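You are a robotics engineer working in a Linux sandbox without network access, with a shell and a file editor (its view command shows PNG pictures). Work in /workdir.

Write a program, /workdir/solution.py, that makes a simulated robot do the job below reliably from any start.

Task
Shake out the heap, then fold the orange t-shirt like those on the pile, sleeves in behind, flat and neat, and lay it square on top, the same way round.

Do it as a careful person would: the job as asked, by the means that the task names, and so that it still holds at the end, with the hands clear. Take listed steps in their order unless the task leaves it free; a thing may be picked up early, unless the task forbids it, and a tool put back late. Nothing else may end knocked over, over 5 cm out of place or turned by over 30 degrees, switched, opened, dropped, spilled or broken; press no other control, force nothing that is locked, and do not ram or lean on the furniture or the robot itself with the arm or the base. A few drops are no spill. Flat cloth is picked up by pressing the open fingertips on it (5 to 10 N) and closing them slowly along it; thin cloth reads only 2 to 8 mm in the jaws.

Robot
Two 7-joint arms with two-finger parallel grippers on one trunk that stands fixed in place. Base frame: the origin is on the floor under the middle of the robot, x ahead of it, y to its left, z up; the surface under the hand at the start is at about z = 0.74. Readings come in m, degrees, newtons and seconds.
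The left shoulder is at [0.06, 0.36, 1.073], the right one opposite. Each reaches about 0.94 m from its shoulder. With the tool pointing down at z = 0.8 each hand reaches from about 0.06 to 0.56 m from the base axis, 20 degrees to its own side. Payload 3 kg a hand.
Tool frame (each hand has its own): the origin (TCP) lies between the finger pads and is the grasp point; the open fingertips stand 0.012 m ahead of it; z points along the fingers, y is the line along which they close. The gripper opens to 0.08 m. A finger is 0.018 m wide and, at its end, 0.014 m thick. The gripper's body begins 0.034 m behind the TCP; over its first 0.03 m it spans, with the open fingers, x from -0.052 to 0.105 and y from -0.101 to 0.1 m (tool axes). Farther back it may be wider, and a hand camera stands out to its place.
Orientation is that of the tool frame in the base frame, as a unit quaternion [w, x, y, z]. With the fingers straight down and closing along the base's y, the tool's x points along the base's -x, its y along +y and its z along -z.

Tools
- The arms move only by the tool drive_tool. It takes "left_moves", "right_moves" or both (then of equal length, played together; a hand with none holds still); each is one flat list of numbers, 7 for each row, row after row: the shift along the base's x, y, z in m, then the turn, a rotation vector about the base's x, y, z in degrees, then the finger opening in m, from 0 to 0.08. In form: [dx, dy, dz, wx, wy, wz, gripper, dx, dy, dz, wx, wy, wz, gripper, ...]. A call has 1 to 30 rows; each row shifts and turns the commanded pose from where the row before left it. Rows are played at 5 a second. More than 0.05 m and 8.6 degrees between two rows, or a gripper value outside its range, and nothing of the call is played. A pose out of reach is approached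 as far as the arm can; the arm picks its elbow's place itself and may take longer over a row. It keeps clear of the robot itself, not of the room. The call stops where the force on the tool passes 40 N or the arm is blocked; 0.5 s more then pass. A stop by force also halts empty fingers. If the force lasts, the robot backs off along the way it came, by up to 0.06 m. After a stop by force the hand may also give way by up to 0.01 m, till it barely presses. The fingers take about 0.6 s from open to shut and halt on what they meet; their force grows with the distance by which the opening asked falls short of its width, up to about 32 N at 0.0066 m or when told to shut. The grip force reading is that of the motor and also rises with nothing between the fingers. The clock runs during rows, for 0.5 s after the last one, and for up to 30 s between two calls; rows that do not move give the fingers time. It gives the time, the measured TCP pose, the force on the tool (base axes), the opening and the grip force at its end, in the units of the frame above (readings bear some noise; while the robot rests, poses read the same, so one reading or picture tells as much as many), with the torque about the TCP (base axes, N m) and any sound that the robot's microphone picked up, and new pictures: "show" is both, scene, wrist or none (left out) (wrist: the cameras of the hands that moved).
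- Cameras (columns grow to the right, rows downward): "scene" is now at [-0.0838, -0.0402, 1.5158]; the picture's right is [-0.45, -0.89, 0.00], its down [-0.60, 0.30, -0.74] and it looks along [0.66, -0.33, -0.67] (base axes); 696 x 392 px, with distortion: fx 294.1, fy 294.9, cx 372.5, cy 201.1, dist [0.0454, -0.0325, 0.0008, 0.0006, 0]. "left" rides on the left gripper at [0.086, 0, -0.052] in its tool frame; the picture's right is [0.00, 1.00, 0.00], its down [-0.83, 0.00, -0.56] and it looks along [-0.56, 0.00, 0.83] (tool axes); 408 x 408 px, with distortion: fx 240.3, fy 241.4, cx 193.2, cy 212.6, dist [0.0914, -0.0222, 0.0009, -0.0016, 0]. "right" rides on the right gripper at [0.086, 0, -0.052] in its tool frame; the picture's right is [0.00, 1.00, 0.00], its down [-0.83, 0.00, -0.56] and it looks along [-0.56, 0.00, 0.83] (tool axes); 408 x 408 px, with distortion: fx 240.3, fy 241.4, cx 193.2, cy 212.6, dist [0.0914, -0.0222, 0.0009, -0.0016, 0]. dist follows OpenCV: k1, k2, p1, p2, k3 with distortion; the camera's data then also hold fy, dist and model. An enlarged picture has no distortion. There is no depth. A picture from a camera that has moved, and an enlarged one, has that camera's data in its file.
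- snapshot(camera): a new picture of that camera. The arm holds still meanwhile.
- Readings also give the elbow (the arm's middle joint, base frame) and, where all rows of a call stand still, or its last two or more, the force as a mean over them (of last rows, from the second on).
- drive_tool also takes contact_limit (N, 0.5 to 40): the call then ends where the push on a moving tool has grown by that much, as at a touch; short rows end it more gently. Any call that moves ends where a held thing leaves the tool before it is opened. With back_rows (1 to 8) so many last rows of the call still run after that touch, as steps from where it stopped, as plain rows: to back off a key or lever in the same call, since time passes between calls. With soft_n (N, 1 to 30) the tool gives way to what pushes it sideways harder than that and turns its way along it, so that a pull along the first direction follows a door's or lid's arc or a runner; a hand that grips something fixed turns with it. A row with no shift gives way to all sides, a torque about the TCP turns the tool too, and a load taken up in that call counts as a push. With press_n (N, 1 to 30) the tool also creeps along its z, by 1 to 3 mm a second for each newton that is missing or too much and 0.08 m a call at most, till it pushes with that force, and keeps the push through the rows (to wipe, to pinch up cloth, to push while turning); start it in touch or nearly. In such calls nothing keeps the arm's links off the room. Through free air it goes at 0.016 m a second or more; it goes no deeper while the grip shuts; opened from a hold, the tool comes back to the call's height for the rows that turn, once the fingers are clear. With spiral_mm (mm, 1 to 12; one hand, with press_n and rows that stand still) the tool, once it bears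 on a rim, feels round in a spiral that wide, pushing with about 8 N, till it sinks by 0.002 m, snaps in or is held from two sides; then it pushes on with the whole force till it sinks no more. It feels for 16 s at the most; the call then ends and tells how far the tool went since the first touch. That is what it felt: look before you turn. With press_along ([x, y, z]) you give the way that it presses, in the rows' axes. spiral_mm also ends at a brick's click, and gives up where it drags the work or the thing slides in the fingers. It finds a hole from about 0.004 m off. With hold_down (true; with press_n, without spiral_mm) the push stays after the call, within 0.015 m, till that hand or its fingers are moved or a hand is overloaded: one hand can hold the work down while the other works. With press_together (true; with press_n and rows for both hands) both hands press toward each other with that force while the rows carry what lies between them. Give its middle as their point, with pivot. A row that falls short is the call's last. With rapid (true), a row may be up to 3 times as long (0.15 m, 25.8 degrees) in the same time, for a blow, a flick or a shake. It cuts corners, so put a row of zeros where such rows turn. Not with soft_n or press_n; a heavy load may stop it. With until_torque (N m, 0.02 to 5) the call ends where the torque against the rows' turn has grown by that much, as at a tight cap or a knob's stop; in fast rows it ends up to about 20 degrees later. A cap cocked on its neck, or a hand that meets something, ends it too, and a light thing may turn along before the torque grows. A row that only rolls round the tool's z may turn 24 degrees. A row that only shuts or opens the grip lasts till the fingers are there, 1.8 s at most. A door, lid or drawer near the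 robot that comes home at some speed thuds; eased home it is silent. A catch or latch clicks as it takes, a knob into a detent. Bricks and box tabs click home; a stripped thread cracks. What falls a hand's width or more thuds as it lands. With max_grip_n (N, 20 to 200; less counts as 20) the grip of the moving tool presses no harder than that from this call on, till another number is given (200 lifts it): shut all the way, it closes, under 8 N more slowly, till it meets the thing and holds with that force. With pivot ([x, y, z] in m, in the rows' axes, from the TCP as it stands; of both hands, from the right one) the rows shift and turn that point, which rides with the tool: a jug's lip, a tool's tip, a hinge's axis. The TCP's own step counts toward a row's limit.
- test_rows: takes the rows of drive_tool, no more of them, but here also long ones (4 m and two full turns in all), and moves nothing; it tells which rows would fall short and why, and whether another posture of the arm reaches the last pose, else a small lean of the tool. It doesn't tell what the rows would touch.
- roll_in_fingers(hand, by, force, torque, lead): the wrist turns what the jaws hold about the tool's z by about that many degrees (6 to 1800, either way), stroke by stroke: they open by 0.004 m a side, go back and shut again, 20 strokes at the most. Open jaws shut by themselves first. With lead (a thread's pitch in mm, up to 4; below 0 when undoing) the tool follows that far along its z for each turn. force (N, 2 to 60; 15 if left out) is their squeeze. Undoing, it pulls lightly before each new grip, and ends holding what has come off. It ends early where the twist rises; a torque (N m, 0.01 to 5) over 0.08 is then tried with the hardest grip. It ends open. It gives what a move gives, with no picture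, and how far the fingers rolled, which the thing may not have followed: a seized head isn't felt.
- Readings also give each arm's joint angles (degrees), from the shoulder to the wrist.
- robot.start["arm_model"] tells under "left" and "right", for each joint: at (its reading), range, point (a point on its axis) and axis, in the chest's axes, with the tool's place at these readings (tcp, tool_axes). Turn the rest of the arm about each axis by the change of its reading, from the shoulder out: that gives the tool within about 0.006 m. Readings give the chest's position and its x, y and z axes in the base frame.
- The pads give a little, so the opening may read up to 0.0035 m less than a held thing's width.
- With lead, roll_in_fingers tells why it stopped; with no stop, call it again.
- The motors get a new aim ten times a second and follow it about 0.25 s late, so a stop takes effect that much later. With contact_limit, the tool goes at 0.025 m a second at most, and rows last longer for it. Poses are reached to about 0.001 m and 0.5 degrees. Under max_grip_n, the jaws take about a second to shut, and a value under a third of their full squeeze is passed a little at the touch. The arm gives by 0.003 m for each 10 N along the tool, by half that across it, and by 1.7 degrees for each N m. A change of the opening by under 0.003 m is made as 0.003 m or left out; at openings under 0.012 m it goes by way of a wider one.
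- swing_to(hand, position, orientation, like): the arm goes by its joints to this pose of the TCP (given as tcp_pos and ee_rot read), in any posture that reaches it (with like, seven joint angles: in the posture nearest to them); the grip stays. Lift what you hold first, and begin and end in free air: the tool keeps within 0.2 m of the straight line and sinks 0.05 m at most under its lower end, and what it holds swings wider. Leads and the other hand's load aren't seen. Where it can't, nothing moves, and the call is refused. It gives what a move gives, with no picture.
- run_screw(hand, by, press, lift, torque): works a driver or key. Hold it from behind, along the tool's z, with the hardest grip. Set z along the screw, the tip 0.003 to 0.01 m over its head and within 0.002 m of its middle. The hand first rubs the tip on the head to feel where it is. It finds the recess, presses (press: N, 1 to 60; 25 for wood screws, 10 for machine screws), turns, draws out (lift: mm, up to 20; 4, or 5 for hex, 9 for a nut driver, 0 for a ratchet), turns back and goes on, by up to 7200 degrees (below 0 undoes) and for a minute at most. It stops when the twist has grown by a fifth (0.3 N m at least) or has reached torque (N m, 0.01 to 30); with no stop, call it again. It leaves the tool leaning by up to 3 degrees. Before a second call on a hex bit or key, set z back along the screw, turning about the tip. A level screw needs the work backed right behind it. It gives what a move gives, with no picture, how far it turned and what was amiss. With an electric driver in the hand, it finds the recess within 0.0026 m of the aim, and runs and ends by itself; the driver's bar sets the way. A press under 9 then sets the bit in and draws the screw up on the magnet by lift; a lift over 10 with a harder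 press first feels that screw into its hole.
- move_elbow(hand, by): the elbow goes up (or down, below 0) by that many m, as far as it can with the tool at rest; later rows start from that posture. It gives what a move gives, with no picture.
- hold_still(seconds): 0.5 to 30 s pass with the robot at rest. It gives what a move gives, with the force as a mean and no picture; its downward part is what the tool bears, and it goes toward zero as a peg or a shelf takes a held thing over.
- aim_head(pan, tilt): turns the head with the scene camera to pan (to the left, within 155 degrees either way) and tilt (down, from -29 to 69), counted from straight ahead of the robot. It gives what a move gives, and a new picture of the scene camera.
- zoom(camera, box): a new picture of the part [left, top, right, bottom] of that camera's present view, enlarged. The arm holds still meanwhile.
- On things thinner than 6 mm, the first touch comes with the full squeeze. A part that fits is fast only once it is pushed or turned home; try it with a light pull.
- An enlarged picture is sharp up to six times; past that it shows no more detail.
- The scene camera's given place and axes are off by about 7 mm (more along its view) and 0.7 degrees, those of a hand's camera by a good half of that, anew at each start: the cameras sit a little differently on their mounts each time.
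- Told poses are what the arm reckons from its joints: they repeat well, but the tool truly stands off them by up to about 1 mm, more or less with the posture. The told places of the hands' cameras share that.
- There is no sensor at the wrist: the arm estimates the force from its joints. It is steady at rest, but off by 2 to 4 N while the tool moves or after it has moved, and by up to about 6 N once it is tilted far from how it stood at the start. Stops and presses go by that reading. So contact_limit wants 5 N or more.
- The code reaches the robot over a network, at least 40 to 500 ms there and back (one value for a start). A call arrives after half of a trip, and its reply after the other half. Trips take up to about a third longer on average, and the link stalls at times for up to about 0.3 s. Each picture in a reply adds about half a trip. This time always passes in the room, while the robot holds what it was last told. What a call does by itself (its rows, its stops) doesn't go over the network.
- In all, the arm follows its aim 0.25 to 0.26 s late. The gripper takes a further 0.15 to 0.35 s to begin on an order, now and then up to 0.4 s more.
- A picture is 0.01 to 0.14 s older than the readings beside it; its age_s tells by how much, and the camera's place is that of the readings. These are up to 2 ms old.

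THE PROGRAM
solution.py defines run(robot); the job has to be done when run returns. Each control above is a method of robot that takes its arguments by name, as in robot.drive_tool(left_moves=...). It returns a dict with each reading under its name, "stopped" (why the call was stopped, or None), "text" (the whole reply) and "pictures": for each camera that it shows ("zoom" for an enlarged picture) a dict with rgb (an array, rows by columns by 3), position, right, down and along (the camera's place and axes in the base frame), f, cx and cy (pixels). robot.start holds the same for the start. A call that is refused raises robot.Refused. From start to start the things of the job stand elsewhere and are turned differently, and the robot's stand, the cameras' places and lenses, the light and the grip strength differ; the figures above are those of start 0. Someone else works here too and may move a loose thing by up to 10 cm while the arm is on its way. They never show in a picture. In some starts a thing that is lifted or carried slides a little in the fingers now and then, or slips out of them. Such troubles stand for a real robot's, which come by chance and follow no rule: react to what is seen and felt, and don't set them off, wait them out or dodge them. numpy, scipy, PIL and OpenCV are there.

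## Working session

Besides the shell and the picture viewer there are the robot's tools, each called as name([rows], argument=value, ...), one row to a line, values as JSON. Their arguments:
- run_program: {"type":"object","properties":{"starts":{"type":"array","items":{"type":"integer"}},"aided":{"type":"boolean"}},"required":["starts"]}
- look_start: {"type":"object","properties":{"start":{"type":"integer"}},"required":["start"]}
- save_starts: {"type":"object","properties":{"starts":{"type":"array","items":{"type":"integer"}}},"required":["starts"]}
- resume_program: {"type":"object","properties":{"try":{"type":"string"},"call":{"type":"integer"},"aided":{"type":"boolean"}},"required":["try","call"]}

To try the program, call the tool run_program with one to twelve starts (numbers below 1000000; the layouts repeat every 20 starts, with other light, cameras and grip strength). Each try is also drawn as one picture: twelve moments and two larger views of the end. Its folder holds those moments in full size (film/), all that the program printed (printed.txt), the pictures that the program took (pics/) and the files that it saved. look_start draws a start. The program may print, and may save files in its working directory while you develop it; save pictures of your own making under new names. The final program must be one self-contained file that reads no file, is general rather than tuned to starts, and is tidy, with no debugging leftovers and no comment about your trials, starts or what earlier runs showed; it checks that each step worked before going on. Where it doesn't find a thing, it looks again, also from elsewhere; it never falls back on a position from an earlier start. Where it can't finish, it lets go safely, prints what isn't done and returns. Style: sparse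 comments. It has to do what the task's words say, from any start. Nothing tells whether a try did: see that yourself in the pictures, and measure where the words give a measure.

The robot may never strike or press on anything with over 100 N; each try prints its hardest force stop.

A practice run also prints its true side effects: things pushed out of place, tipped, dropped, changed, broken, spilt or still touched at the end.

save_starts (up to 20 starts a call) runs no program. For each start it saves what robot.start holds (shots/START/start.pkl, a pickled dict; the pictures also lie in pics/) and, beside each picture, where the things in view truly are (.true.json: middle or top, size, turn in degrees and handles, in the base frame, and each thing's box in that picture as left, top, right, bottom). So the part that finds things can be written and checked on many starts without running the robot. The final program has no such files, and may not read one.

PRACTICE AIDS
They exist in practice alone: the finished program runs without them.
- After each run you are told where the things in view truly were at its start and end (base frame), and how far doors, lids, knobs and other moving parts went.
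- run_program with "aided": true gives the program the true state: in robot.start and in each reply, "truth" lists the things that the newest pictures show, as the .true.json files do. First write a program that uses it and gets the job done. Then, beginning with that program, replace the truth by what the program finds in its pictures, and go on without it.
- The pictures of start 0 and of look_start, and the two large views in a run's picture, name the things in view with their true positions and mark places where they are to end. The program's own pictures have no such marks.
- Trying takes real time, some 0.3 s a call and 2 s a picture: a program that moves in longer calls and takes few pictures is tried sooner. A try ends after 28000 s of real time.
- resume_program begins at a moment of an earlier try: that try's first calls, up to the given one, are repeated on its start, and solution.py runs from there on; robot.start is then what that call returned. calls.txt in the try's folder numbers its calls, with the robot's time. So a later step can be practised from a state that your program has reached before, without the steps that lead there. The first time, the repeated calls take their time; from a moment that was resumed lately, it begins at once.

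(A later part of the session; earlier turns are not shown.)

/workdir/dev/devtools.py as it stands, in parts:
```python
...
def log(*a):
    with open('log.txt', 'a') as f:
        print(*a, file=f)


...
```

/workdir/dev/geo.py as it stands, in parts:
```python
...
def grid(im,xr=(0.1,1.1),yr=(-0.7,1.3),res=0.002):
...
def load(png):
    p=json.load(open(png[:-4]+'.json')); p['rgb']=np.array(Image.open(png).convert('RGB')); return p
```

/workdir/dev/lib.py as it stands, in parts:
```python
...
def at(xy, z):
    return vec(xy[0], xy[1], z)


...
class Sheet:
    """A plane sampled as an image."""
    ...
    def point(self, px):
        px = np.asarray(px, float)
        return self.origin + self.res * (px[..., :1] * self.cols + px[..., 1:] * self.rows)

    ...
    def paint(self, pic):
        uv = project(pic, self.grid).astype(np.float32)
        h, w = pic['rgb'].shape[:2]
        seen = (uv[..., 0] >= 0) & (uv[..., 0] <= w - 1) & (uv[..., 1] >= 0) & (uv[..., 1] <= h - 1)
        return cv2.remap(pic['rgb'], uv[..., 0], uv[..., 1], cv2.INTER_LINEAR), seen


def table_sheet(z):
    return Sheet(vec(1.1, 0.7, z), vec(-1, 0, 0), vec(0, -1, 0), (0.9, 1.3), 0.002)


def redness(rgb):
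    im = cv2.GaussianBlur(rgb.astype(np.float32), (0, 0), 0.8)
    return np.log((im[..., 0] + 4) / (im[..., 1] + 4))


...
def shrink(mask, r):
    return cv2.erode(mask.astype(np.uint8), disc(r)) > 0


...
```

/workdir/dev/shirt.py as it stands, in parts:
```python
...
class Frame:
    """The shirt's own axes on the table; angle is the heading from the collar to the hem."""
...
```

run_program(starts=[1,3,10,12], aided=true)

```text
start 1: the program ran to its end; ended at 218 s after 83 calls; force stops 0; side effects: none; picture: runs/017_start1/film.png
truly, at the start (base frame, m): orange t-shirt middle [0.632, -0.167, 0.784], its own corners (two of the hem, then the upper outer ends) [[0.538, -0.175, 0.743], [0.642, -0.149, 0.742], [0.551, -0.292, 0.752], [0.563, -0.108, 0.741]], the middle of its top edge [0.741, -0.199, 0.744], 12% lying open; folded orange t-shirt middle [0.594, 0.365, 0.769], turned -101.0 degrees; folded orange t-shirt middle [0.61, 0.368, 0.749], turned -104.0 degrees
truly, at the end (base frame, m): orange t-shirt middle [0.585, 0.367, 0.793], its own corners (two of the hem, then the upper outer ends) [[0.707, 0.352, 0.781], [0.694, 0.285, 0.791], [0.656, 0.363, 0.797], [0.647, 0.33, 0.78]], the middle of its top edge [0.736, 0.317, 0.784], 29% lying open

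start 3: the program ran to its end; ended at 185 s after 85 calls; force stops 0; side effects: none; picture: runs/017_start3/film.png
truly, at the start (base frame, m): orange t-shirt middle [0.632, -0.167, 0.784], its own corners (two of the hem, then the upper outer ends) [[0.538, -0.175, 0.743], [0.642, -0.149, 0.742], [0.551, -0.292, 0.752], [0.563, -0.108, 0.741]], the middle of its top edge [0.741, -0.199, 0.744], 12% lying open; folded orange t-shirt middle [0.57, 0.335, 0.769], turned -95.0 degrees; folded orange t-shirt middle [0.586, 0.332, 0.749], turned -98.0 degrees
truly, at the end (base frame, m): orange t-shirt middle [0.545, 0.342, 0.793], its own corners (two of the hem, then the upper outer ends) [[0.666, 0.34, 0.781], [0.676, 0.246, 0.794], [0.624, 0.359, 0.795], [0.581, 0.313, 0.788]], the middle of its top edge [0.71, 0.331, 0.785], 29% lying open

start 10: the program ran to its end; ended at 185 s after 88 calls; force stops 2, the hardest at 40 N; side effects: none; picture: runs/017_start10/film.png
truly, at the start (base frame, m): orange t-shirt middle [0.649, -0.212, 0.784], its own corners (two of the hem, then the upper outer ends) [[0.742, -0.205, 0.743], [0.638, -0.231, 0.742], [0.729, -0.087, 0.752], [0.717, -0.272, 0.741]], the middle of its top edge [0.539, -0.181, 0.744], 12% lying open; folded orange t-shirt middle [0.583, 0.382, 0.769], turned -94.0 degrees; folded orange t-shirt middle [0.6, 0.38, 0.749], turned -97.0 degrees
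truly, at the end (base frame, m): orange t-shirt middle [0.542, 0.391, 0.793], its own corners (two of the hem, then the upper outer ends) [[0.645, 0.402, 0.781], [0.682, 0.299, 0.787], [0.631, 0.394, 0.786], [0.568, 0.374, 0.787]], the middle of its top edge [0.719, 0.379, 0.782], 31% lying open

start 12: the program ran to its end; ended at 172 s after 81 calls; force stops 0; side effects: none; picture: runs/017_start12/film.png
truly, at the start (base frame, m): orange t-shirt middle [0.632, -0.167, 0.784], its own corners (two of the hem, then the upper outer ends) [[0.538, -0.175, 0.743], [0.642, -0.149, 0.742], [0.551, -0.292, 0.752], [0.563, -0.108, 0.741]], the middle of its top edge [0.741, -0.199, 0.744], 12% lying open; folded orange t-shirt middle [0.589, 0.382, 0.769], turned -99.0 degrees; folded orange t-shirt middle [0.605, 0.383, 0.749], turned -101.0 degrees
truly, at the end (base frame, m): orange t-shirt middle [0.562, 0.387, 0.794], its own corners (two of the hem, then the upper outer ends) [[0.661, 0.375, 0.781], [0.684, 0.329, 0.781], [0.646, 0.382, 0.797], [0.608, 0.351, 0.788]], the middle of its top edge [0.736, 0.369, 0.781], 30% lying open
```

```bash
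cd /workdir; for s in 1 3 10 12; do echo == $s; grep -v -E "joints|truth|calibration" runs/017_start$s/log.txt | cut -c1-260; done; cat dev/sheet.py; python3 dev/sheet.py /tmp/a.png 4 400 'runs/017_start*/v*_final.png' 'runs/017_start*/v*_above.png'
```

```text
== 1
layout 1
pile [0.5961 0.3649] -11.0
[14.1] heap: l [0.45, 0.58, 1.041] o=0.08 r [0.45, -0.58, 1.04] o=0.08
[31.9] pinched: l [0.45, 0.58, 1.041] o=0.08 r [0.577, -0.298, 0.754] o=0.0048
[46.8] tail: l [0.449, 0.58, 1.041] o=0.08 r [0.69, -0.233, 1.311] o=0.0046
[59.9] pinched: l [0.611, -0.032, 0.754] o=0.0044 r [0.691, -0.232, 1.31] o=0.0046
span 0.61 sag 0.142
span 0.692 sag 0.096
span 0.729 sag 0.054
span 0.743 sag 0.038
[85.4] diagonal: l [0.38, 0.423, 0.815] o=0.0042 r [0.379, -0.321, 0.816] o=0.0044
collar [ 0.659 -0.191] 133 0.002 badge 1058
[91.0] shoulder: l [0.38, 0.423, 0.884] o=0.0596 r [0.42, -0.551, 0.939] o=0.0598
collar [ 0.66  -0.192] 133 0.0092 0.0021
[103.8] pinched: l [0.758, 0.002, 0.754] o=0.0024 r [0.459, -0.275, 0.755] o=0.0032
[121.0] hem: l [0.349, 0.161, 1.03] o=0.0024 r [0.349, -0.23, 1.03] o=0.003
hem 0.702 skew 0.008
[126.0] halving: l [0.64, 0.16, 0.865] o=0.0024 r [0.641, -0.23, 0.865] o=0.003
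short 0.001
[137.0] halved: l [0.499, 0.55, 0.99] o=0.0354 r [0.4, -0.5, 0.88] o=0.035
halved: fold 0.39 half 0.366 by hem 0.371 skew -0.002 badge 0.003 turn -1.2
[152.4] pinched: l [0.683, -0.187, 0.758] o=0.0048 r [0.413, -0.175, 0.757] o=0.0076
[167.7] pinched: l [0.674, -0.187, 0.759] o=0.0084 r [0.414, -0.176, 0.767] o=0.0076
pile [0.5967 0.3644] -11.0
[179.0] face: l [0.705, 0.009, 1.32] o=0.0076 r [0.495, -0.168, 1.319] o=0.0072
[195.4] placed: l [0.687, 0.226, 0.814] o=0.0072 r [0.415, 0.279, 0.812] o=0.0072
RESULT {'corners': [[-0.125, -0.186], [-0.148, 0.13], [0.145, 0.155], [0.145, -0.142]], 'own_corners': [[0.009, 0.111], [-0.059, 0.111], [0.01, 0.058], [-0.024, 0.056]], 'neck': [-0.02, 0.146]} top 0.05
== 3
layout 3
pile [0.5699 0.3344] -4.93
[10.6] heap: l [0.45, 0.579, 1.04] o=0.0801 r [0.45, -0.579, 1.041] o=0.0801
[27.0] pinched: l [0.449, 0.579, 1.04] o=0.0801 r [0.579, -0.298, 0.754] o=0.006
[40.4] tail: l [0.45, 0.579, 1.04] o=0.0801 r [0.688, -0.245, 1.31] o=0.0049
[50.0] pinched: l [0.613, -0.08, 0.754] o=0.0057 r [0.687, -0.245, 1.31] o=0.0049
span 0.599 sag 0.166
span 0.71 sag 0.094
span 0.745 sag 0.05
span 0.757 sag 0.026
[70.7] diagonal: l [0.377, 0.409, 0.816] o=0.0057 r [0.378, -0.346, 0.815] o=0.0049
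collar [ 0.644 -0.22 ] 132 0.0017 badge 932
[74.9] shoulder: l [0.377, 0.409, 0.886] o=0.0598 r [0.42, -0.55, 0.94] o=0.0598
collar [ 0.647 -0.22 ] 133 0.0024 0.0019
[88.5] pinched: l [0.74, -0.03, 0.755] o=0.0086 r [0.451, -0.298, 0.755] o=0.0031
[103.7] hem: l [0.345, 0.16, 1.03] o=0.0026 r [0.344, -0.23, 1.03] o=0.0031
hem 0.716 skew 0.012
[117.6] hem: l [0.345, 0.16, 1.03] o=0.0026 r [0.345, -0.23, 1.031] o=0.0031
hem 0.692 skew 0.01
[120.8] halving: l [0.631, 0.16, 0.866] o=0.0026 r [0.632, -0.23, 0.865] o=0.0031
short 0.001
[128.8] halved: l [0.5, 0.55, 0.99] o=0.0356 r [0.4, -0.5, 0.88] o=0.0351
halved: fold 0.38 half 0.37 by hem 0.371 skew 0.004 badge 0.008 turn -2.4
[144.5] pinched: l [0.673, -0.187, 0.759] o=0.0073 r [0.404, -0.172, 0.758] o=0.0081
pile [0.5702 0.3344] -5.01
[153.6] face: l [0.709, 0.011, 1.319] o=0.0065 r [0.491, -0.172, 1.32] o=0.0078
[167.6] placed: l [0.683, 0.205, 0.814] o=0.0062 r [0.4, 0.229, 0.814] o=0.0073
RESULT {'corners': [[-0.129, -0.186], [-0.132, 0.144], [0.153, 0.131], [0.12, -0.178]], 'own_corners': [[0.014, 0.095], [-0.079, 0.113], [0.029, 0.051], [-0.02, 0.013]], 'neck': [0.009, 0.14]} top 0.054
== 10
layout 10
pile [0.5839 0.3813] -3.93
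[10.9] heap: l [0.45, 0.58, 1.04] o=0.0801 r [0.45, -0.58, 1.04] o=0.0801
[25.4] pinched: l [0.45, 0.58, 1.04] o=0.0801 r [0.714, -0.083, 0.754] o=0.005
[38.2] tail: l [0.449, 0.58, 1.04] o=0.0801 r [0.689, -0.195, 1.31] o=0.005
  stopped: stopped in row 6 (left hand): the force on the tool passed its limit at 40 N (the readings
  stopped: stopped in row 2 (left hand): the force on the tool passed its limit at 40 N (the readings
[47.2] pinched: l [0.451, -0.039, 0.752] o=0.0045 r [0.689, -0.195, 1.31] o=0.005
span 0.638 sag 0.128
span 0.704 sag 0.052
span 0.718 sag 0.032
span 0.725 sag 0.028
[67.0] diagonal: l [0.378, 0.46, 0.814] o=0.0042 r [0.378, -0.266, 0.814] o=0.005
collar [ 0.644 -0.176] 134 0.002 badge 897
[71.1] shoulder: l [0.378, 0.46, 0.883] o=0.0599 r [0.42, -0.551, 0.94] o=0.0596
collar [ 0.645 -0.174] 133 -0.0027 0.0013
[82.1] pinched: l [0.736, 0.012, 0.755] o=0.0025 r [0.454, -0.249, 0.755] o=0.0028
[97.5] hem: l [0.348, 0.189, 1.03] o=0.0022 r [0.346, -0.201, 1.03] o=0.0028
hem 0.724 skew 0.002
[111.0] hem: l [0.346, 0.189, 1.028] o=0.0022 r [0.347, -0.201, 1.03] o=0.0028
hem 0.696 skew 0.0
[115.0] halving: l [0.636, 0.19, 0.866] o=0.0022 r [0.635, -0.201, 0.865] o=0.0028
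short -0.001
[124.2] halved: l [0.5, 0.55, 0.99] o=0.0353 r [0.4, -0.5, 0.88] o=0.0347
halved: fold 0.386 half 0.359 by hem 0.373 skew -0.006 badge 0.011 turn -3.1
  stopped: stopped in row 6 (right hand): the held thing left the tool; the commanded pose is now the
[145.1] pinched: l [0.677, -0.157, 0.758] o=0.0062 r [0.41, -0.139, 0.758] o=0.0084
pile [0.5846 0.3809] -4.16
[154.5] face: l [0.707, 0.011, 1.32] o=0.0056 r [0.493, -0.17, 1.32] o=0.0081
[168.0] placed: l [0.697, 0.252, 0.814] o=0.0053 r [0.415, 0.272, 0.814] o=0.0076
RESULT {'corners': [[-0.131, -0.191], [-0.151, 0.123], [0.131, 0.122], [0.154, -0.193]], 'own_corners': [[0.025, 0.059], [-0.075, 0.103], [0.016, 0.045], [-0.008, -0.016]], 'neck': [0.008, 0.134]} top 0.049
== 12
layout 12
pile [0.5891 0.3768] -5.97
[11.1] heap: l [0.45, 0.579, 1.04] o=0.0799 r [0.45, -0.58, 1.04] o=0.0799
[28.9] pinched: l [0.449, 0.58, 1.04] o=0.0799 r [0.579, -0.298, 0.754] o=0.0076
[42.5] tail: l [0.449, 0.58, 1.04] o=0.0799 r [0.692, -0.207, 1.309] o=0.0047
[56.1] pinched: l [0.625, -0.018, 0.754] o=0.0036 r [0.692, -0.206, 1.308] o=0.0047
span 0.604 sag 0.158
span 0.705 sag 0.094
span 0.74 sag 0.05
span 0.753 sag 0.028
[75.7] diagonal: l [0.381, 0.449, 0.812] o=0.0032 r [0.381, -0.304, 0.813] o=0.0043
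collar [ 0.659 -0.176] 133 0.0018 badge 946
[80.0] shoulder: l [0.381, 0.448, 0.882] o=0.0598 r [0.42, -0.55, 0.938] o=0.0603
collar [ 0.661 -0.175] 133 0.0031 0.0016
[90.4] pinched: l [0.754, 0.015, 0.754] o=0.0022 r [0.465, -0.255, 0.754] o=0.0032
[104.8] hem: l [0.349, 0.178, 1.028] o=0.0022 r [0.349, -0.211, 1.028] o=0.0031
hem 0.706 skew 0.006
[108.4] halving: l [0.645, 0.179, 0.862] o=0.0022 r [0.645, -0.211, 0.863] o=0.0031
short 0.001
[116.6] halved: l [0.5, 0.55, 0.988] o=0.0351 r [0.4, -0.5, 0.878] o=0.0349
halved: fold 0.394 half 0.368 by hem 0.371 skew 0.0 badge 0.002 turn -0.9
  stopped: stopped in row 6 (right hand): the held thing left the tool; the commanded pose is now the
[132.1] pinched: l [0.688, -0.169, 0.758] o=0.0076 r [0.418, -0.157, 0.758] o=0.0076
pile [0.5894 0.3768] -6.08
[141.0] face: l [0.708, 0.012, 1.318] o=0.0049 r [0.49, -0.172, 1.318] o=0.0072
[154.3] placed: l [0.701, 0.246, 0.813] o=0.0047 r [0.415, 0.274, 0.812] o=0.0067
RESULT {'corners': [[-0.12, -0.189], [-0.135, 0.139], [0.126, 0.15], [0.141, -0.177]], 'own_corners': [[0.006, 0.071], [-0.037, 0.099], [0.011, 0.056], [-0.024, 0.021]], 'neck': [0.008, 0.147]} top 0.056
import sys, glob
from PIL import Image, ImageDraw
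# usage: sheet.py out cols width files...
out,cols,w=sys.argv[1],int(sys.argv[2]),int(sys.argv[3])
fs=[f for g in sys.argv[4:] for f in sorted(glob.glob(g))]
ims=[Image.open(f).convert('RGB') for f in fs]
ims=[i.resize((w,int(i.height*w/i.width)),Image.LANCZOS) for i in ims]
rows=[ims[i:i+cols] for i in range(0,len(ims),cols)]
W=Image.new('RGB',(w*cols,sum(max(i.height for i in r) for r in rows)))
y=0;k=0
for r in rows:
    for j,i in enumerate(r):
        W.paste(i,(j*w,y)); ImageDraw.Draw(W).text((j*w+2,y+2),fs[k].replace('runs/','').replace('/pics','').replace('.png',''),fill=(255,255,0)); k+=1
    y+=max(i.height for i in r)
W.save(out)
```

View /tmp/a.png

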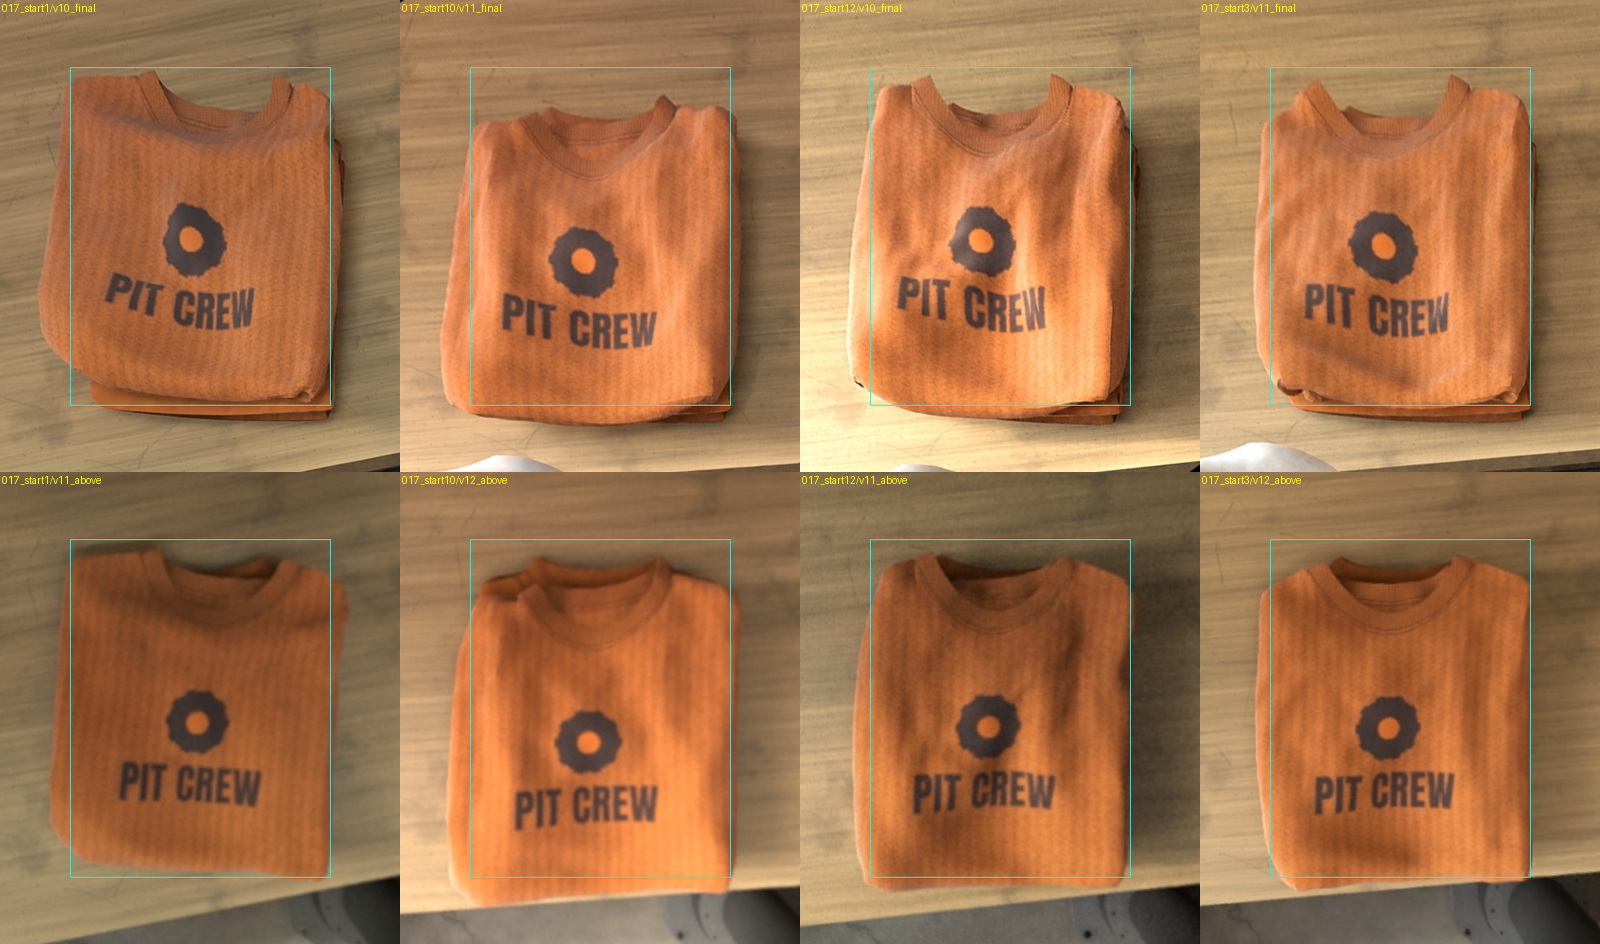

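```bash
cd /workdir; cat > dev/relief.py <<'E'
# height map of the final stack from the dumped views: relief.py out runs...
import sys,glob,pickle; sys.path.insert(0,'/workdir')
import numpy as np, cv2, solution as S
def sweep(d, res=0.002):
    pile=S.Frame(*d['pile']); z=d['z']; pics=d['pics']
    hs=np.arange(0.0,0.11,0.002); sc=[]; ims=[]
    for h in hs:
        sh=S.Sheet(S.at(pile.point(0.22,0.26),z+h),S.at(-pile.basis[1],0),S.at(-pile.basis[0],0),(0.52,0.44),res)
        g=[]
        for p in pics:
            im,seen=sh.paint(p); x=np.log(im.astype(np.float32).sum(-1)+10); x=cv2.GaussianBlur(x,(0,0),0.7)-cv2.GaussianBlur(x,(0,0),4); g.append(x)
            if p is pics[0]: ims.append(im)
        B=lambda a:cv2.GaussianBlur(a,(0,0),5)
        g=[x/np.sqrt(cv2.GaussianBlur(x*x,(0,0),2)+1e-5) for x in g]
        n=0
        for i in range(len(g)):
            for j in range(i):
                n=n+B(g[i]*g[j])/np.sqrt(B(g[i]**2)*B(g[j]**2))
        sc.append(n/(len(g)*(len(g)-1)/2))
    sc=np.array(sc); k=sc.argmax(0)
    return hs[k], sc.max(0), np.take_along_axis(np.array(ims),k[None,...,None],0)[0]
if __name__=='__main__':
    out=[]
    for r in sys.argv[2:]:
        d=pickle.load(open(sorted(glob.glob(r+'/d*_final.pkl'))[-1],'rb'))
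        H,q,im=sweep(d)
        col=cv2.applyColorMap(np.uint8(np.clip((H-0.03)/0.07,0,1)*255),cv2.COLORMAP_JET); col[q<0.3]//=3
        t=np.vstack([col,im[...,::-1]]); t=cv2.resize(t,None,fx=1.5,fy=1.5,interpolation=cv2.INTER_NEAREST)
        for y0 in (0,390): cv2.rectangle(t,(int((220-143)*.75),y0+int((260-186)*.75)),(int((220+143)*.75),y0+int((260+186)*.75)),(255,255,255),1)
        out.append(t)
        print(r); print(np.round((H[45:221:20,50:175:15]-0.039)*1000).astype(int))
    cv2.imwrite(sys.argv[1],np.hstack(out))
E
python3 dev/relief.py /tmp/a.png runs/017_start{1,3,10,12}
```

```text
runs/017_start1
[[ 59 -29   7  -9 -15 -21  17   1  -3]
 [ 29  21  17  13   9   9  17  21  13]
 [ 27  33  35  33  35  33  29  29  31]
 [ 27  31  27  31  35  33  31  29  31]
 [ 31  27  23  25  31  23  23  25  25]
 [ 39  33  25  21  25  21  27  29  25]
 [ 47  39  31  21  15  17  25  27 -15]
 [ 51  47  35  23  15  17  25  27 -19]
 [ 41  41  37  29  25  21  27  29 -19]]
runs/017_start3
[[  7  -1 -21 -25  35 -15  15  41   7]
 [ 13  13   9   5   7  11  19  21  21]
 [ 23  21  17  17  21  23  25  25 -21]
 [ 25  25  25  25  23  23  25  23  23]
 [ 25  25  25  29  27  21  25  23  23]
 [ 29  31  33  27  21  17  23  21  23]
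 [ 39  37  35  23  13  15  23  27  23]
 [ 47  41  31  17  11  15  21  29 -21]
 [ 49  51  41  23  13  13  21  31  27]]
runs/017_start10
[[-31 -27 -27 -13  -7  -3 -15   5 -21]
 [ 11  17  13   3   3   7  11  13 -23]
 [ 27  25  17   7   9  17  21  25  25]
 [ 27  29  23  19  15  19  29  25  27]
 [ 31  37  27  27  23  19  25  25  25]
 [ 31  39  29  27  25  21  23  29  29]
 [ 31  41  31  23  17  15  17  27  31]
 [ 39  43  35  23  15  15  19  33 -19]
 [ 47  47  35  27  19  17  25  31 -21]]
runs/017_start12
[[ 13  19  -7 -17  -9   7   9   7   1]
 [ 29  29  23   9   9  15  17  19  29]
 [ 31  31  29  21  21  27  25  19 -21]
 [ 33  29  25  27  33  35  33  25  33]
 [ 35  29  25  31  33  31  33  27  27]
 [ 37  37  29  31  25  25  33  29  29]
 [ 41  43  41  33  19  23  31  29  29]
 [ 47  47  39  25  17  17  27  29 -21]
 [ 55  49  39  23  17  17  25 -25  13]]/workdir/dev/relief.py:18: RuntimeWarning: invalid value encountered in divide
  n=n+B(g[i]*g[j])/np.sqrt(B(g[i]**2)*B(g[j]**2))
```

View /tmp/a.png

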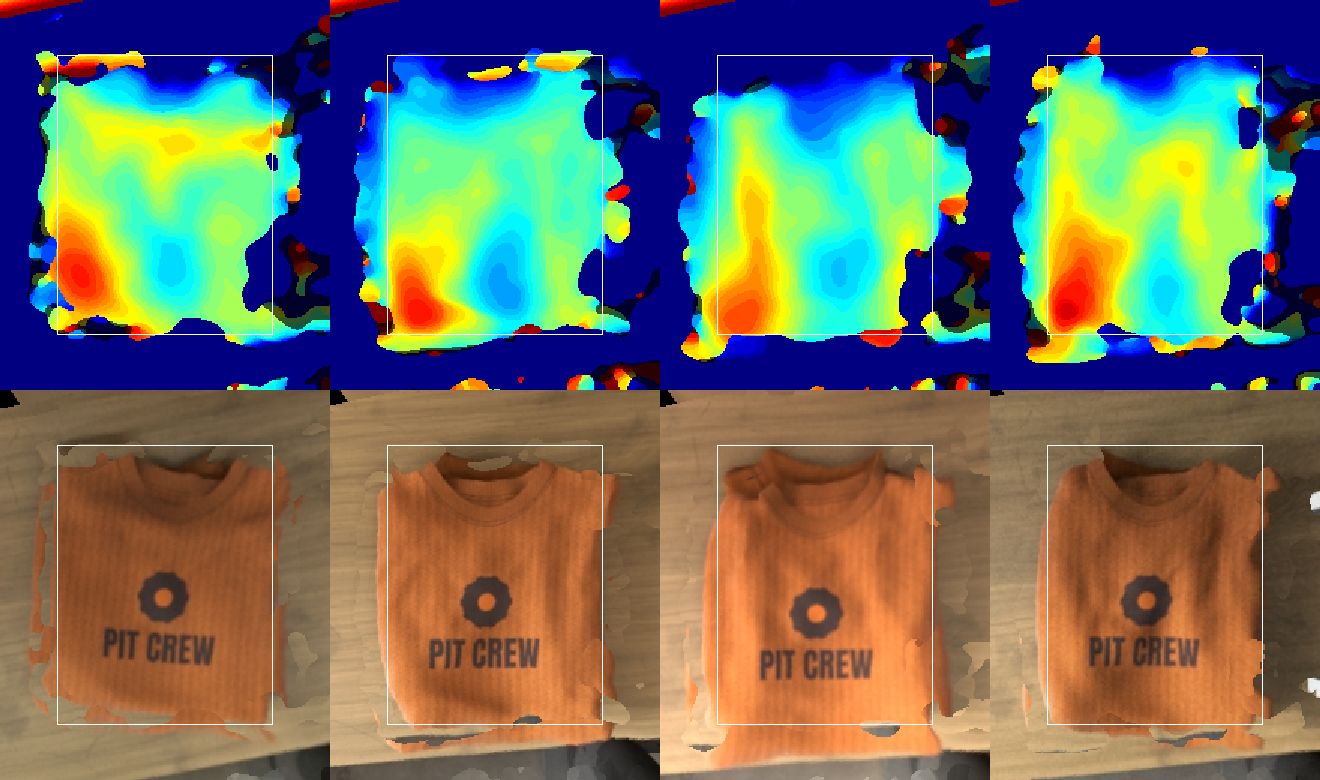

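```bash
cd /workdir; cat > /tmp/p.py <<'E'
import sys,glob,pickle; sys.path.insert(0,'/workdir')
import numpy as np, cv2, solution as S
out=[]
for s in (12,3):
    d=pickle.load(open(f'runs/017_start{s}/d00_survey.pkl','rb'))
    sh=S.table_sheet(d['z']+S.PILE_TOP); im,seen=sh.paint(d['head'])
    t=S.table_sheet(d['z']); i0,s0=t.paint(d['head']); xy=t.grid[...,:2]; top=(xy>(0.37,-0.36)).all(-1)&(xy[...,0]<1); wood=np.median(S.redness(i0)[s0&top])
    red=S.redness(im); print(wood)
    m=red>wood+0.18
    v=im[...,::-1].copy(); v[m^S.shrink(m,1)]=(0,255,0)
    r=cv2.applyColorMap(np.uint8(np.clip((red-wood+0.1)/0.7,0,1)*255),cv2.COLORMAP_JET)
    out+= [im[130:390,50:270,::-1],v[130:390,50:270],r[130:390,50:270]]
    if s==12: print(im[300:340:5,90:112].transpose(2,0,1))
cv2.imwrite('/tmp/a.png',cv2.resize(np.vstack([np.hstack(out[:3]),np.hstack(out[3:])]),None,fx=1.6,fy=1.6))
d=pickle.load(open(glob.glob('runs/017_start3/d*_final.pkl')[0],'rb')); print(d['truth'])
E
python3 /tmp/p.py; grep -A2 -E "shoulder:|diagonal:" runs/017_start*/log.txt | grep truth | sed 's/.*open/open/'
```

```text
0.20228538
[[[252 250 249 252 255 255 255 253 251 245 240 231 226 229 234 239 247
   252 254 255 255 255]
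  [255 254 255 253 251 249 251 253 253 247 249 246 245 248 250 252 252
   254 254 255 255 255]
  [253 251 252 255 251 253 255 255 254 251 253 254 249 250 250 248 251
   254 253 251 254 252]
  [255 253 253 254 255 254 254 255 254 253 252 250 246 241 240 244 245
   246 251 254 254 255]
  [255 253 255 255 255 255 255 255 251 255 255 255 255 255 255 255 255
   255 254 253 254 255]
  [255 255 253 254 253 254 255 255 255 255 255 251 254 254 253 255 253
   255 255 254 253 252]
  [255 252 254 254 255 253 251 254 255 255 255 255 254 249 254 254 255
   255 253 250 252 255]
  [247 248 252 254 253 254 255 255 255 253 255 255 255 255 255 254 255
   255 255 255 254 254]]

 [[176 168 163 164 165 162 160 154 150 143 141 130 126 128 131 136 141
   149 152 155 160 162]
  [178 171 168 163 156 149 149 151 150 145 147 144 141 145 147 147 149
   153 149 154 153 152]
  [171 164 159 159 151 152 154 153 149 149 150 149 147 146 146 145 150
   151 148 149 151 150]
  [171 167 168 170 170 165 165 165 160 155 154 150 145 141 138 142 144
   145 150 152 156 157]
  [173 172 174 173 174 172 171 173 168 173 170 170 169 165 165 166 158
   156 157 159 159 161]
  [176 179 174 173 171 170 169 168 169 170 170 163 164 163 160 161 161
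   168 167 165 164 162]
  [187 179 179 174 174 168 162 164 167 170 170 170 169 165 167 165 165
   166 161 159 163 168]
  [186 183 181 182 180 182 180 181 180 176 179 181 178 174 172 170 173
   172 172 168 167 166]]

 [[108  99  89  89  87  85  83  78  75  72  71  62  59  61  64  68  71
    76  76  79  85  89]
  [107  99  94  88  82  76  75  77  78  74  74  70  68  72  73  74  75
    77  76  82  80  79]
  [ 96  88  85  85  79  77  80  81  77  74  74  76  76  74  75  74  79
    79  76  75  78  77]
  [ 97  93  95  97  96  92  89  90  86  83  81  78  74  73  72  74  75
    74  77  80  83  83]
  [ 99  98 103  99 101 100  98  96  93  99  97  96  95  92  92  92  87
    85  85  86  87  89]
  [102 106 100  99  98  96  96  93  95  96  97  91  90  89  86  88  87
    93  92  90  89  89]
  [111 104 104 101 100  96  91  90  92  93  94  95  92  88  92  92  92
    92  86  85  87  92]
  [116 111 109 110 106 106 107 106 105 102 104 105 100  96  98  94  95
    93  93  91  90  91]]]
0.20851979
[{'name': 'orange t-shirt', 'centre': [0.545, 0.342, 0.793], 'corners': [[0.374, 0.222, 0.798], [0.702, 0.19, 0.797], [0.714, 0.475, 0.784], [0.403, 0.47, 0.811]], 'top_z': 0.833, 'own_corners': [[0.666, 0.34, 0.781], [0.676, 0.246, 0.794], [0.624, 0.359, 0.795], [0.581, 0.313, 0.788]], 'lies_open': 0.29, 'neck': [0.71, 0.331, 0.785]}]
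open 0.58 top 0.831
open 0.61 top 0.795
open 0.61 top 0.836
open 0.62 top 0.792
open 0.6 top 0.824
open 0.63 top 0.795
open 0.6 top 0.83
open 0.63 top 0.794
```

View /tmp/a.png

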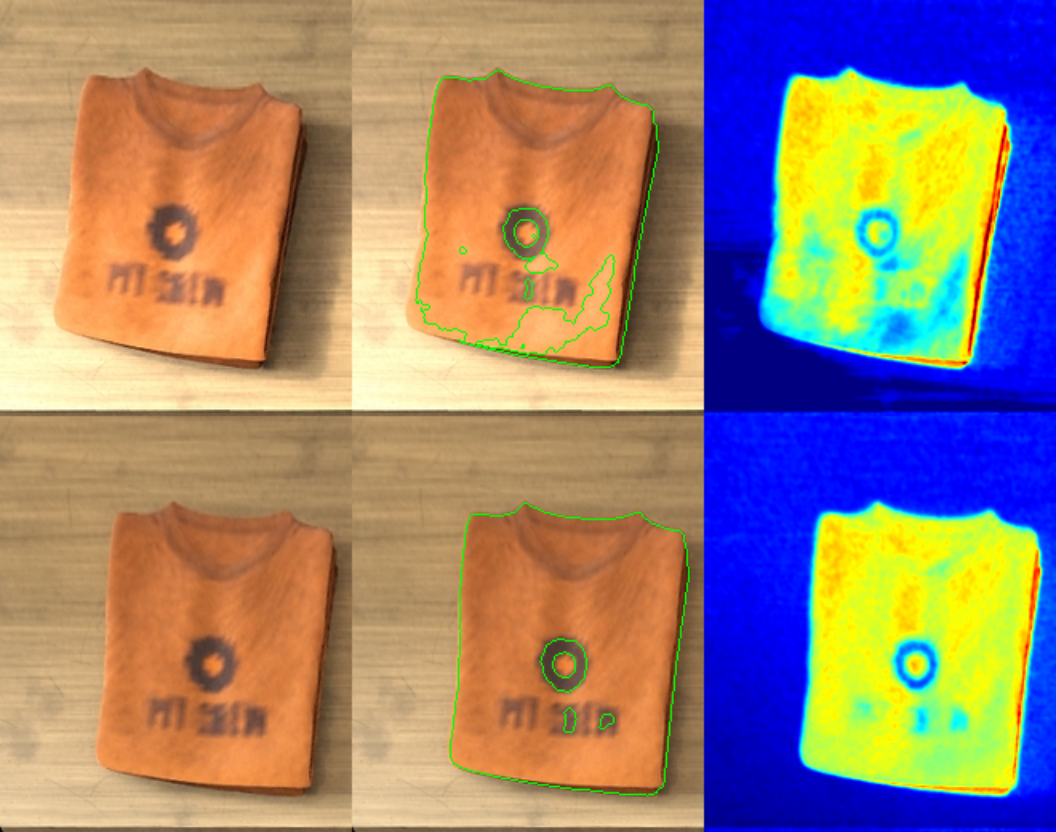

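```bash
cd /workdir; ls runs/017_start10 runs/017_start10/film; sed -n '15,24p;66,76p' runs/017_start10/calls.txt | cut -c1-420; grep -A1 -E "tail:|47.2\] pinched" runs/017_start10/log.txt | cut -c1-250
```

```text
runs/017_start10:
calls.txt
d00_survey.pkl
d01_heap.pkl
d03_tail.pkl
d04_diagonal.pkl
d05_shoulder.pkl
d06_hem.pkl
d07_hem.pkl
d08_halving.pkl
d09_halved.pkl
d12_final.pkl
film
film.png
log.txt
pics
printed.txt
solution.py
v01_heap.png
v02_wrist.png
v03_tail.png
v04_diagonal.png
v05_shoulder.png
v06_hem.png
v07_hem.png
v08_halving.png
v09_halved.png
v10_face.png
v11_final.png
v12_above.png

runs/017_start10/film:
00_0s.png
01_16s.png
02_31s.png
03_52s.png
04_59s.png
05_75s.png
06_87s.png
07_111s.png
08_124s.png
09_154s.png
10_174s.png
11_185s.png
15 26.3 s drive_tool
16 31.0 s drive_tool
17 33.4 s drive_tool
18 35.0 s hold_still
19 38.2 s drive_tool
20 38.4 s zoom
21 42.6 s drive_tool
22 45.0 s drive_tool
23 46.4 s drive_tool
24 47.2 s drive_tool
66 145.1 s drive_tool
67 145.9 s drive_tool
68 150.3 s drive_tool
69 151.2 s drive_tool
70 153.0 s drive_tool
71 153.1 s zoom
72 154.5 s aim_head
73 154.7 s zoom
74 158.8 s drive_tool
75 160.4 s hold_still
76 164.6 s drive_tool
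[38.2] tail: l [0.449, 0.58, 1.04] o=0.0801 r [0.689, -0.195, 1.31] o=0.005
      joints [-11, -16, -18, 140, -6, 55, -24] [7, 12, 9, 72, -2, 83, -29] force [0.4, 0.3, -0.1] [-1.7, 0.9, -0.9]
--
[47.2] pinched: l [0.451, -0.039, 0.752] o=0.0045 r [0.689, -0.195, 1.31] o=0.005
      joints [32, 36, 12, 122, -18, 24, 29] [7, 12, 9, 71, -2, 84, -29] force [-2.3, 2.6, 7.2] [-1.6, 1.5, -2.1]
```

save_starts(starts=[40,41,42,43,44,45,46,47,48,49,50,51,52,53,54,55,56,57,58,59])

```text
shots/40: start.pkl, pics/000_scene.true.json, pics/000_right.true.json, pics/000_left.true.json
shots/41: start.pkl, pics/000_scene.true.json, pics/000_right.true.json, pics/000_left.true.json
shots/42: start.pkl, pics/000_scene.true.json, pics/000_right.true.json, pics/000_left.true.json
shots/43: start.pkl, pics/000_scene.true.json, pics/000_right.true.json, pics/000_left.true.json
shots/44: start.pkl, pics/000_scene.true.json, pics/000_right.true.json, pics/000_left.true.json
shots/45: start.pkl, pics/000_scene.true.json, pics/000_right.true.json, pics/000_left.true.json
shots/46: start.pkl, pics/000_scene.true.json, pics/000_right.true.json, pics/000_left.true.json
shots/47: start.pkl, pics/000_scene.true.json, pics/000_right.true.json, pics/000_left.true.json
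shots/48: start.pkl, pics/000_scene.true.json, pics/000_right.true.json, pics/000_left.true.json
shots/49: start.pkl, pics/000_scene.true.json, pics/000_right.true.json, pics/000_left.true.json
shots/50: start.pkl, pics/000_scene.true.json, pics/000_right.true.json, pics/000_left.true.json
shots/51: start.pkl, pics/000_scene.true.json, pics/000_right.true.json, pics/000_left.true.json
shots/52: start.pkl, pics/000_scene.true.json, pics/000_right.true.json, pics/000_left.true.json
shots/53: start.pkl, pics/000_scene.true.json, pics/000_right.true.json, pics/000_left.true.json
shots/54: start.pkl, pics/000_scene.true.json, pics/000_right.true.json, pics/000_left.true.json
shots/55: start.pkl, pics/000_scene.true.json, pics/000_right.true.json, pics/000_left.true.json
shots/56: start.pkl, pics/000_scene.true.json, pics/000_right.true.json, pics/000_left.true.json
shots/57: start.pkl, pics/000_scene.true.json, pics/000_right.true.json, pics/000_left.true.json
shots/58: start.pkl, pics/000_scene.true.json, pics/000_right.true.json, pics/000_left.true.json
shots/59: start.pkl, pics/000_scene.true.json, pics/000_right.true.json, pics/000_left.true.json
```

```bash
cd /workdir; cat > /tmp/p.py <<'E'
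import sys,glob,pickle; sys.path.insert(0,'/workdir')
import numpy as np, cv2, solution as S
rows=[]
for f in sorted(glob.glob('shots/*/start.pkl'),key=lambda f:int(f.split('/')[1])):
    st=pickle.load(open(f,'rb')); p=st['pictures']['scene']
    t=S.table_sheet(0.74); im,seen=t.paint(p); xy=t.grid[...,:2]; top=(xy>(0.37,-0.36)).all(-1)&(xy[...,0]<1)&seen
    red=S.redness(im); wood=np.median(red[top]); sat=(im[...,0]>250)&top
    cl=top&(red>wood+0.18)
    rows.append((sat.sum()/top.sum(),f.split('/')[1],round(wood,2),np.percentile(red[cl],50).round(2),np.percentile(im[...,1][top],99),im))
rows.sort(key=lambda r:-r[0])
for r in rows[:10]+rows[-3:]: print(round(r[0],3),*r[1:5])
print('wood',min(r[2] for r in rows),max(r[2] for r in rows),'gap',sorted(round(r[3]-r[2],2) for r in rows)[:8])
cv2.imwrite('/tmp/a.png',np.vstack([np.hstack([cv2.resize(r[5][...,::-1],None,fx=.6,fy=.6) for r in rows[i:i+3]]) for i in (0,3)]))
E
python3 /tmp/p.py
```

```text
0.002 13 0.26 0.6 167.0
0.001 44 0.29 0.6 181.0
0.0 0 0.2 0.55 208.0
0.0 1 0.19 0.55 153.0
0.0 2 0.18 0.53 142.0
0.0 3 0.22 0.55 149.0
0.0 4 0.2 0.52 147.0
0.0 5 0.28 0.64 91.0
0.0 6 0.22 0.56 174.0
0.0 7 0.14 0.5 143.0
0.0 57 0.17 0.54 138.0
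0.0 58 0.26 0.61 110.0
0.0 59 0.15 0.49 168.0
wood 0.14 0.31 gap [np.float32(0.31), np.float32(0.31), np.float32(0.32), np.float32(0.33), np.float32(0.34), np.float32(0.34), np.float32(0.34), np.float32(0.34)]
```

View /tmp/a.png

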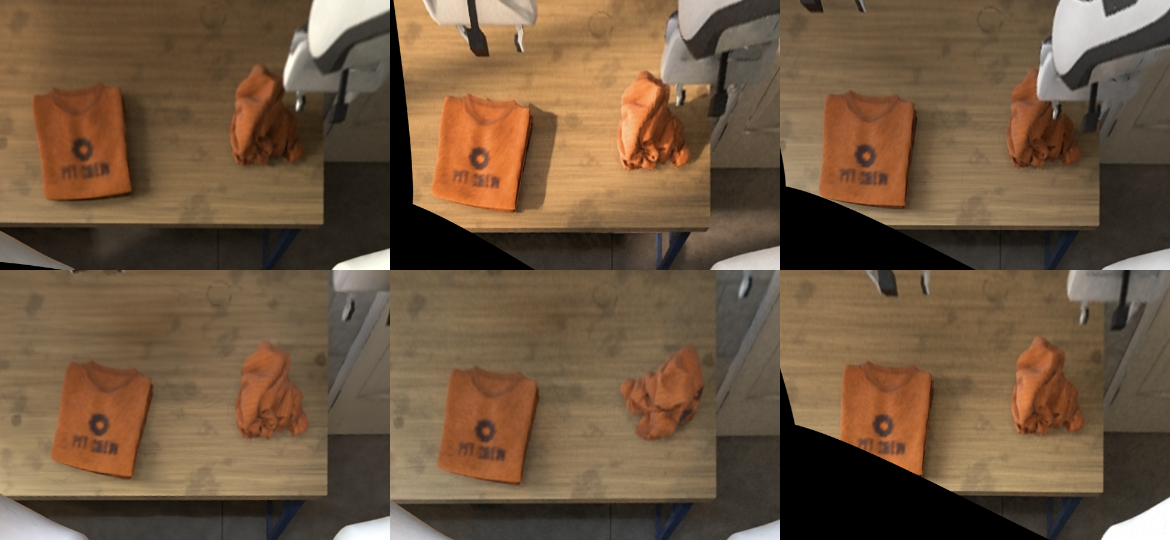

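```bash
cd /workdir; ls runs/017_start12/pics | head -12; cat > /tmp/p.py <<'E'
import sys,glob,pickle; sys.path.insert(0,'/workdir')
import numpy as np, cv2, solution as S
for f in sorted(glob.glob('runs/*/d00_survey.pkl')):
    d=pickle.load(open(f,'rb')); p=d['head']
    t=S.table_sheet(0.74); im,seen=t.paint(p); xy=t.grid[...,:2]; top=(xy>(0.37,-0.36)).all(-1)&(xy[...,0]<1)&seen
    print(f.split('/')[1], ((im[...,0]>250)&top).sum(), np.percentile(im[...,1][top],[50,99]),end=' | ')
E
python3 /tmp/p.py; python3 dev/sheet.py /tmp/a.png 2 600 'runs/017_start12/pics/000_scene.png' 'runs/017_start12/pics/00[3-9]_scene.png' 'runs/017_start12/v04_diagonal.png' 'runs/017_start12/v0*_halved.png'
```

```text
000_left.json
000_left.png
000_right.json
000_right.png
000_scene.json
000_scene.png
002_left.json
002_left.png
003_right.json
003_right.png
006_left.json
006_left.png
008_start0 0 [123. 186.] | 008_start1 0 [111. 165.] | 008_start10 393 [119. 199.] | 008_start11 0 [108. 168.] | 008_start14 0 [120. 159.] | 008_start2 0 [123. 165.] | 008_start3 159 [133. 197.] | 008_start4 0 [129. 172.] | 008_start5 0 [ 90. 128.] | 008_start6 2764 [125. 231.] | 008_start7 0 [110. 148.] | 008_start8 0 [116. 166.] | 012_start1 0 [111. 165.] | 012_start10 379 [118. 199.] | 012_start3 161 [134. 197.] | 012_start7 0 [110. 148.] | 014_start1 0 [111. 165.] | 014_start10 386 [118. 199.] | 014_start3 138 [133. 197.] | 014_start7 0 [110. 148.] | 015_start1 0 [111. 165.] | 015_start10 402 [119. 199.] | 015_start3 159 [133. 197.] | 015_start7 0 [110. 148.] | 016_start1 0 [111. 165.] | 016_start10 368 [118. 197.] | 016_start3 166 [134. 197.] | 016_start7 0 [110. 148.] | 017_start1 0 [111. 164.] | 017_start10 269 [119. 198.] | 017_start12 18030 [140. 250.] | 017_start3 106 [134. 197.] | 
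```

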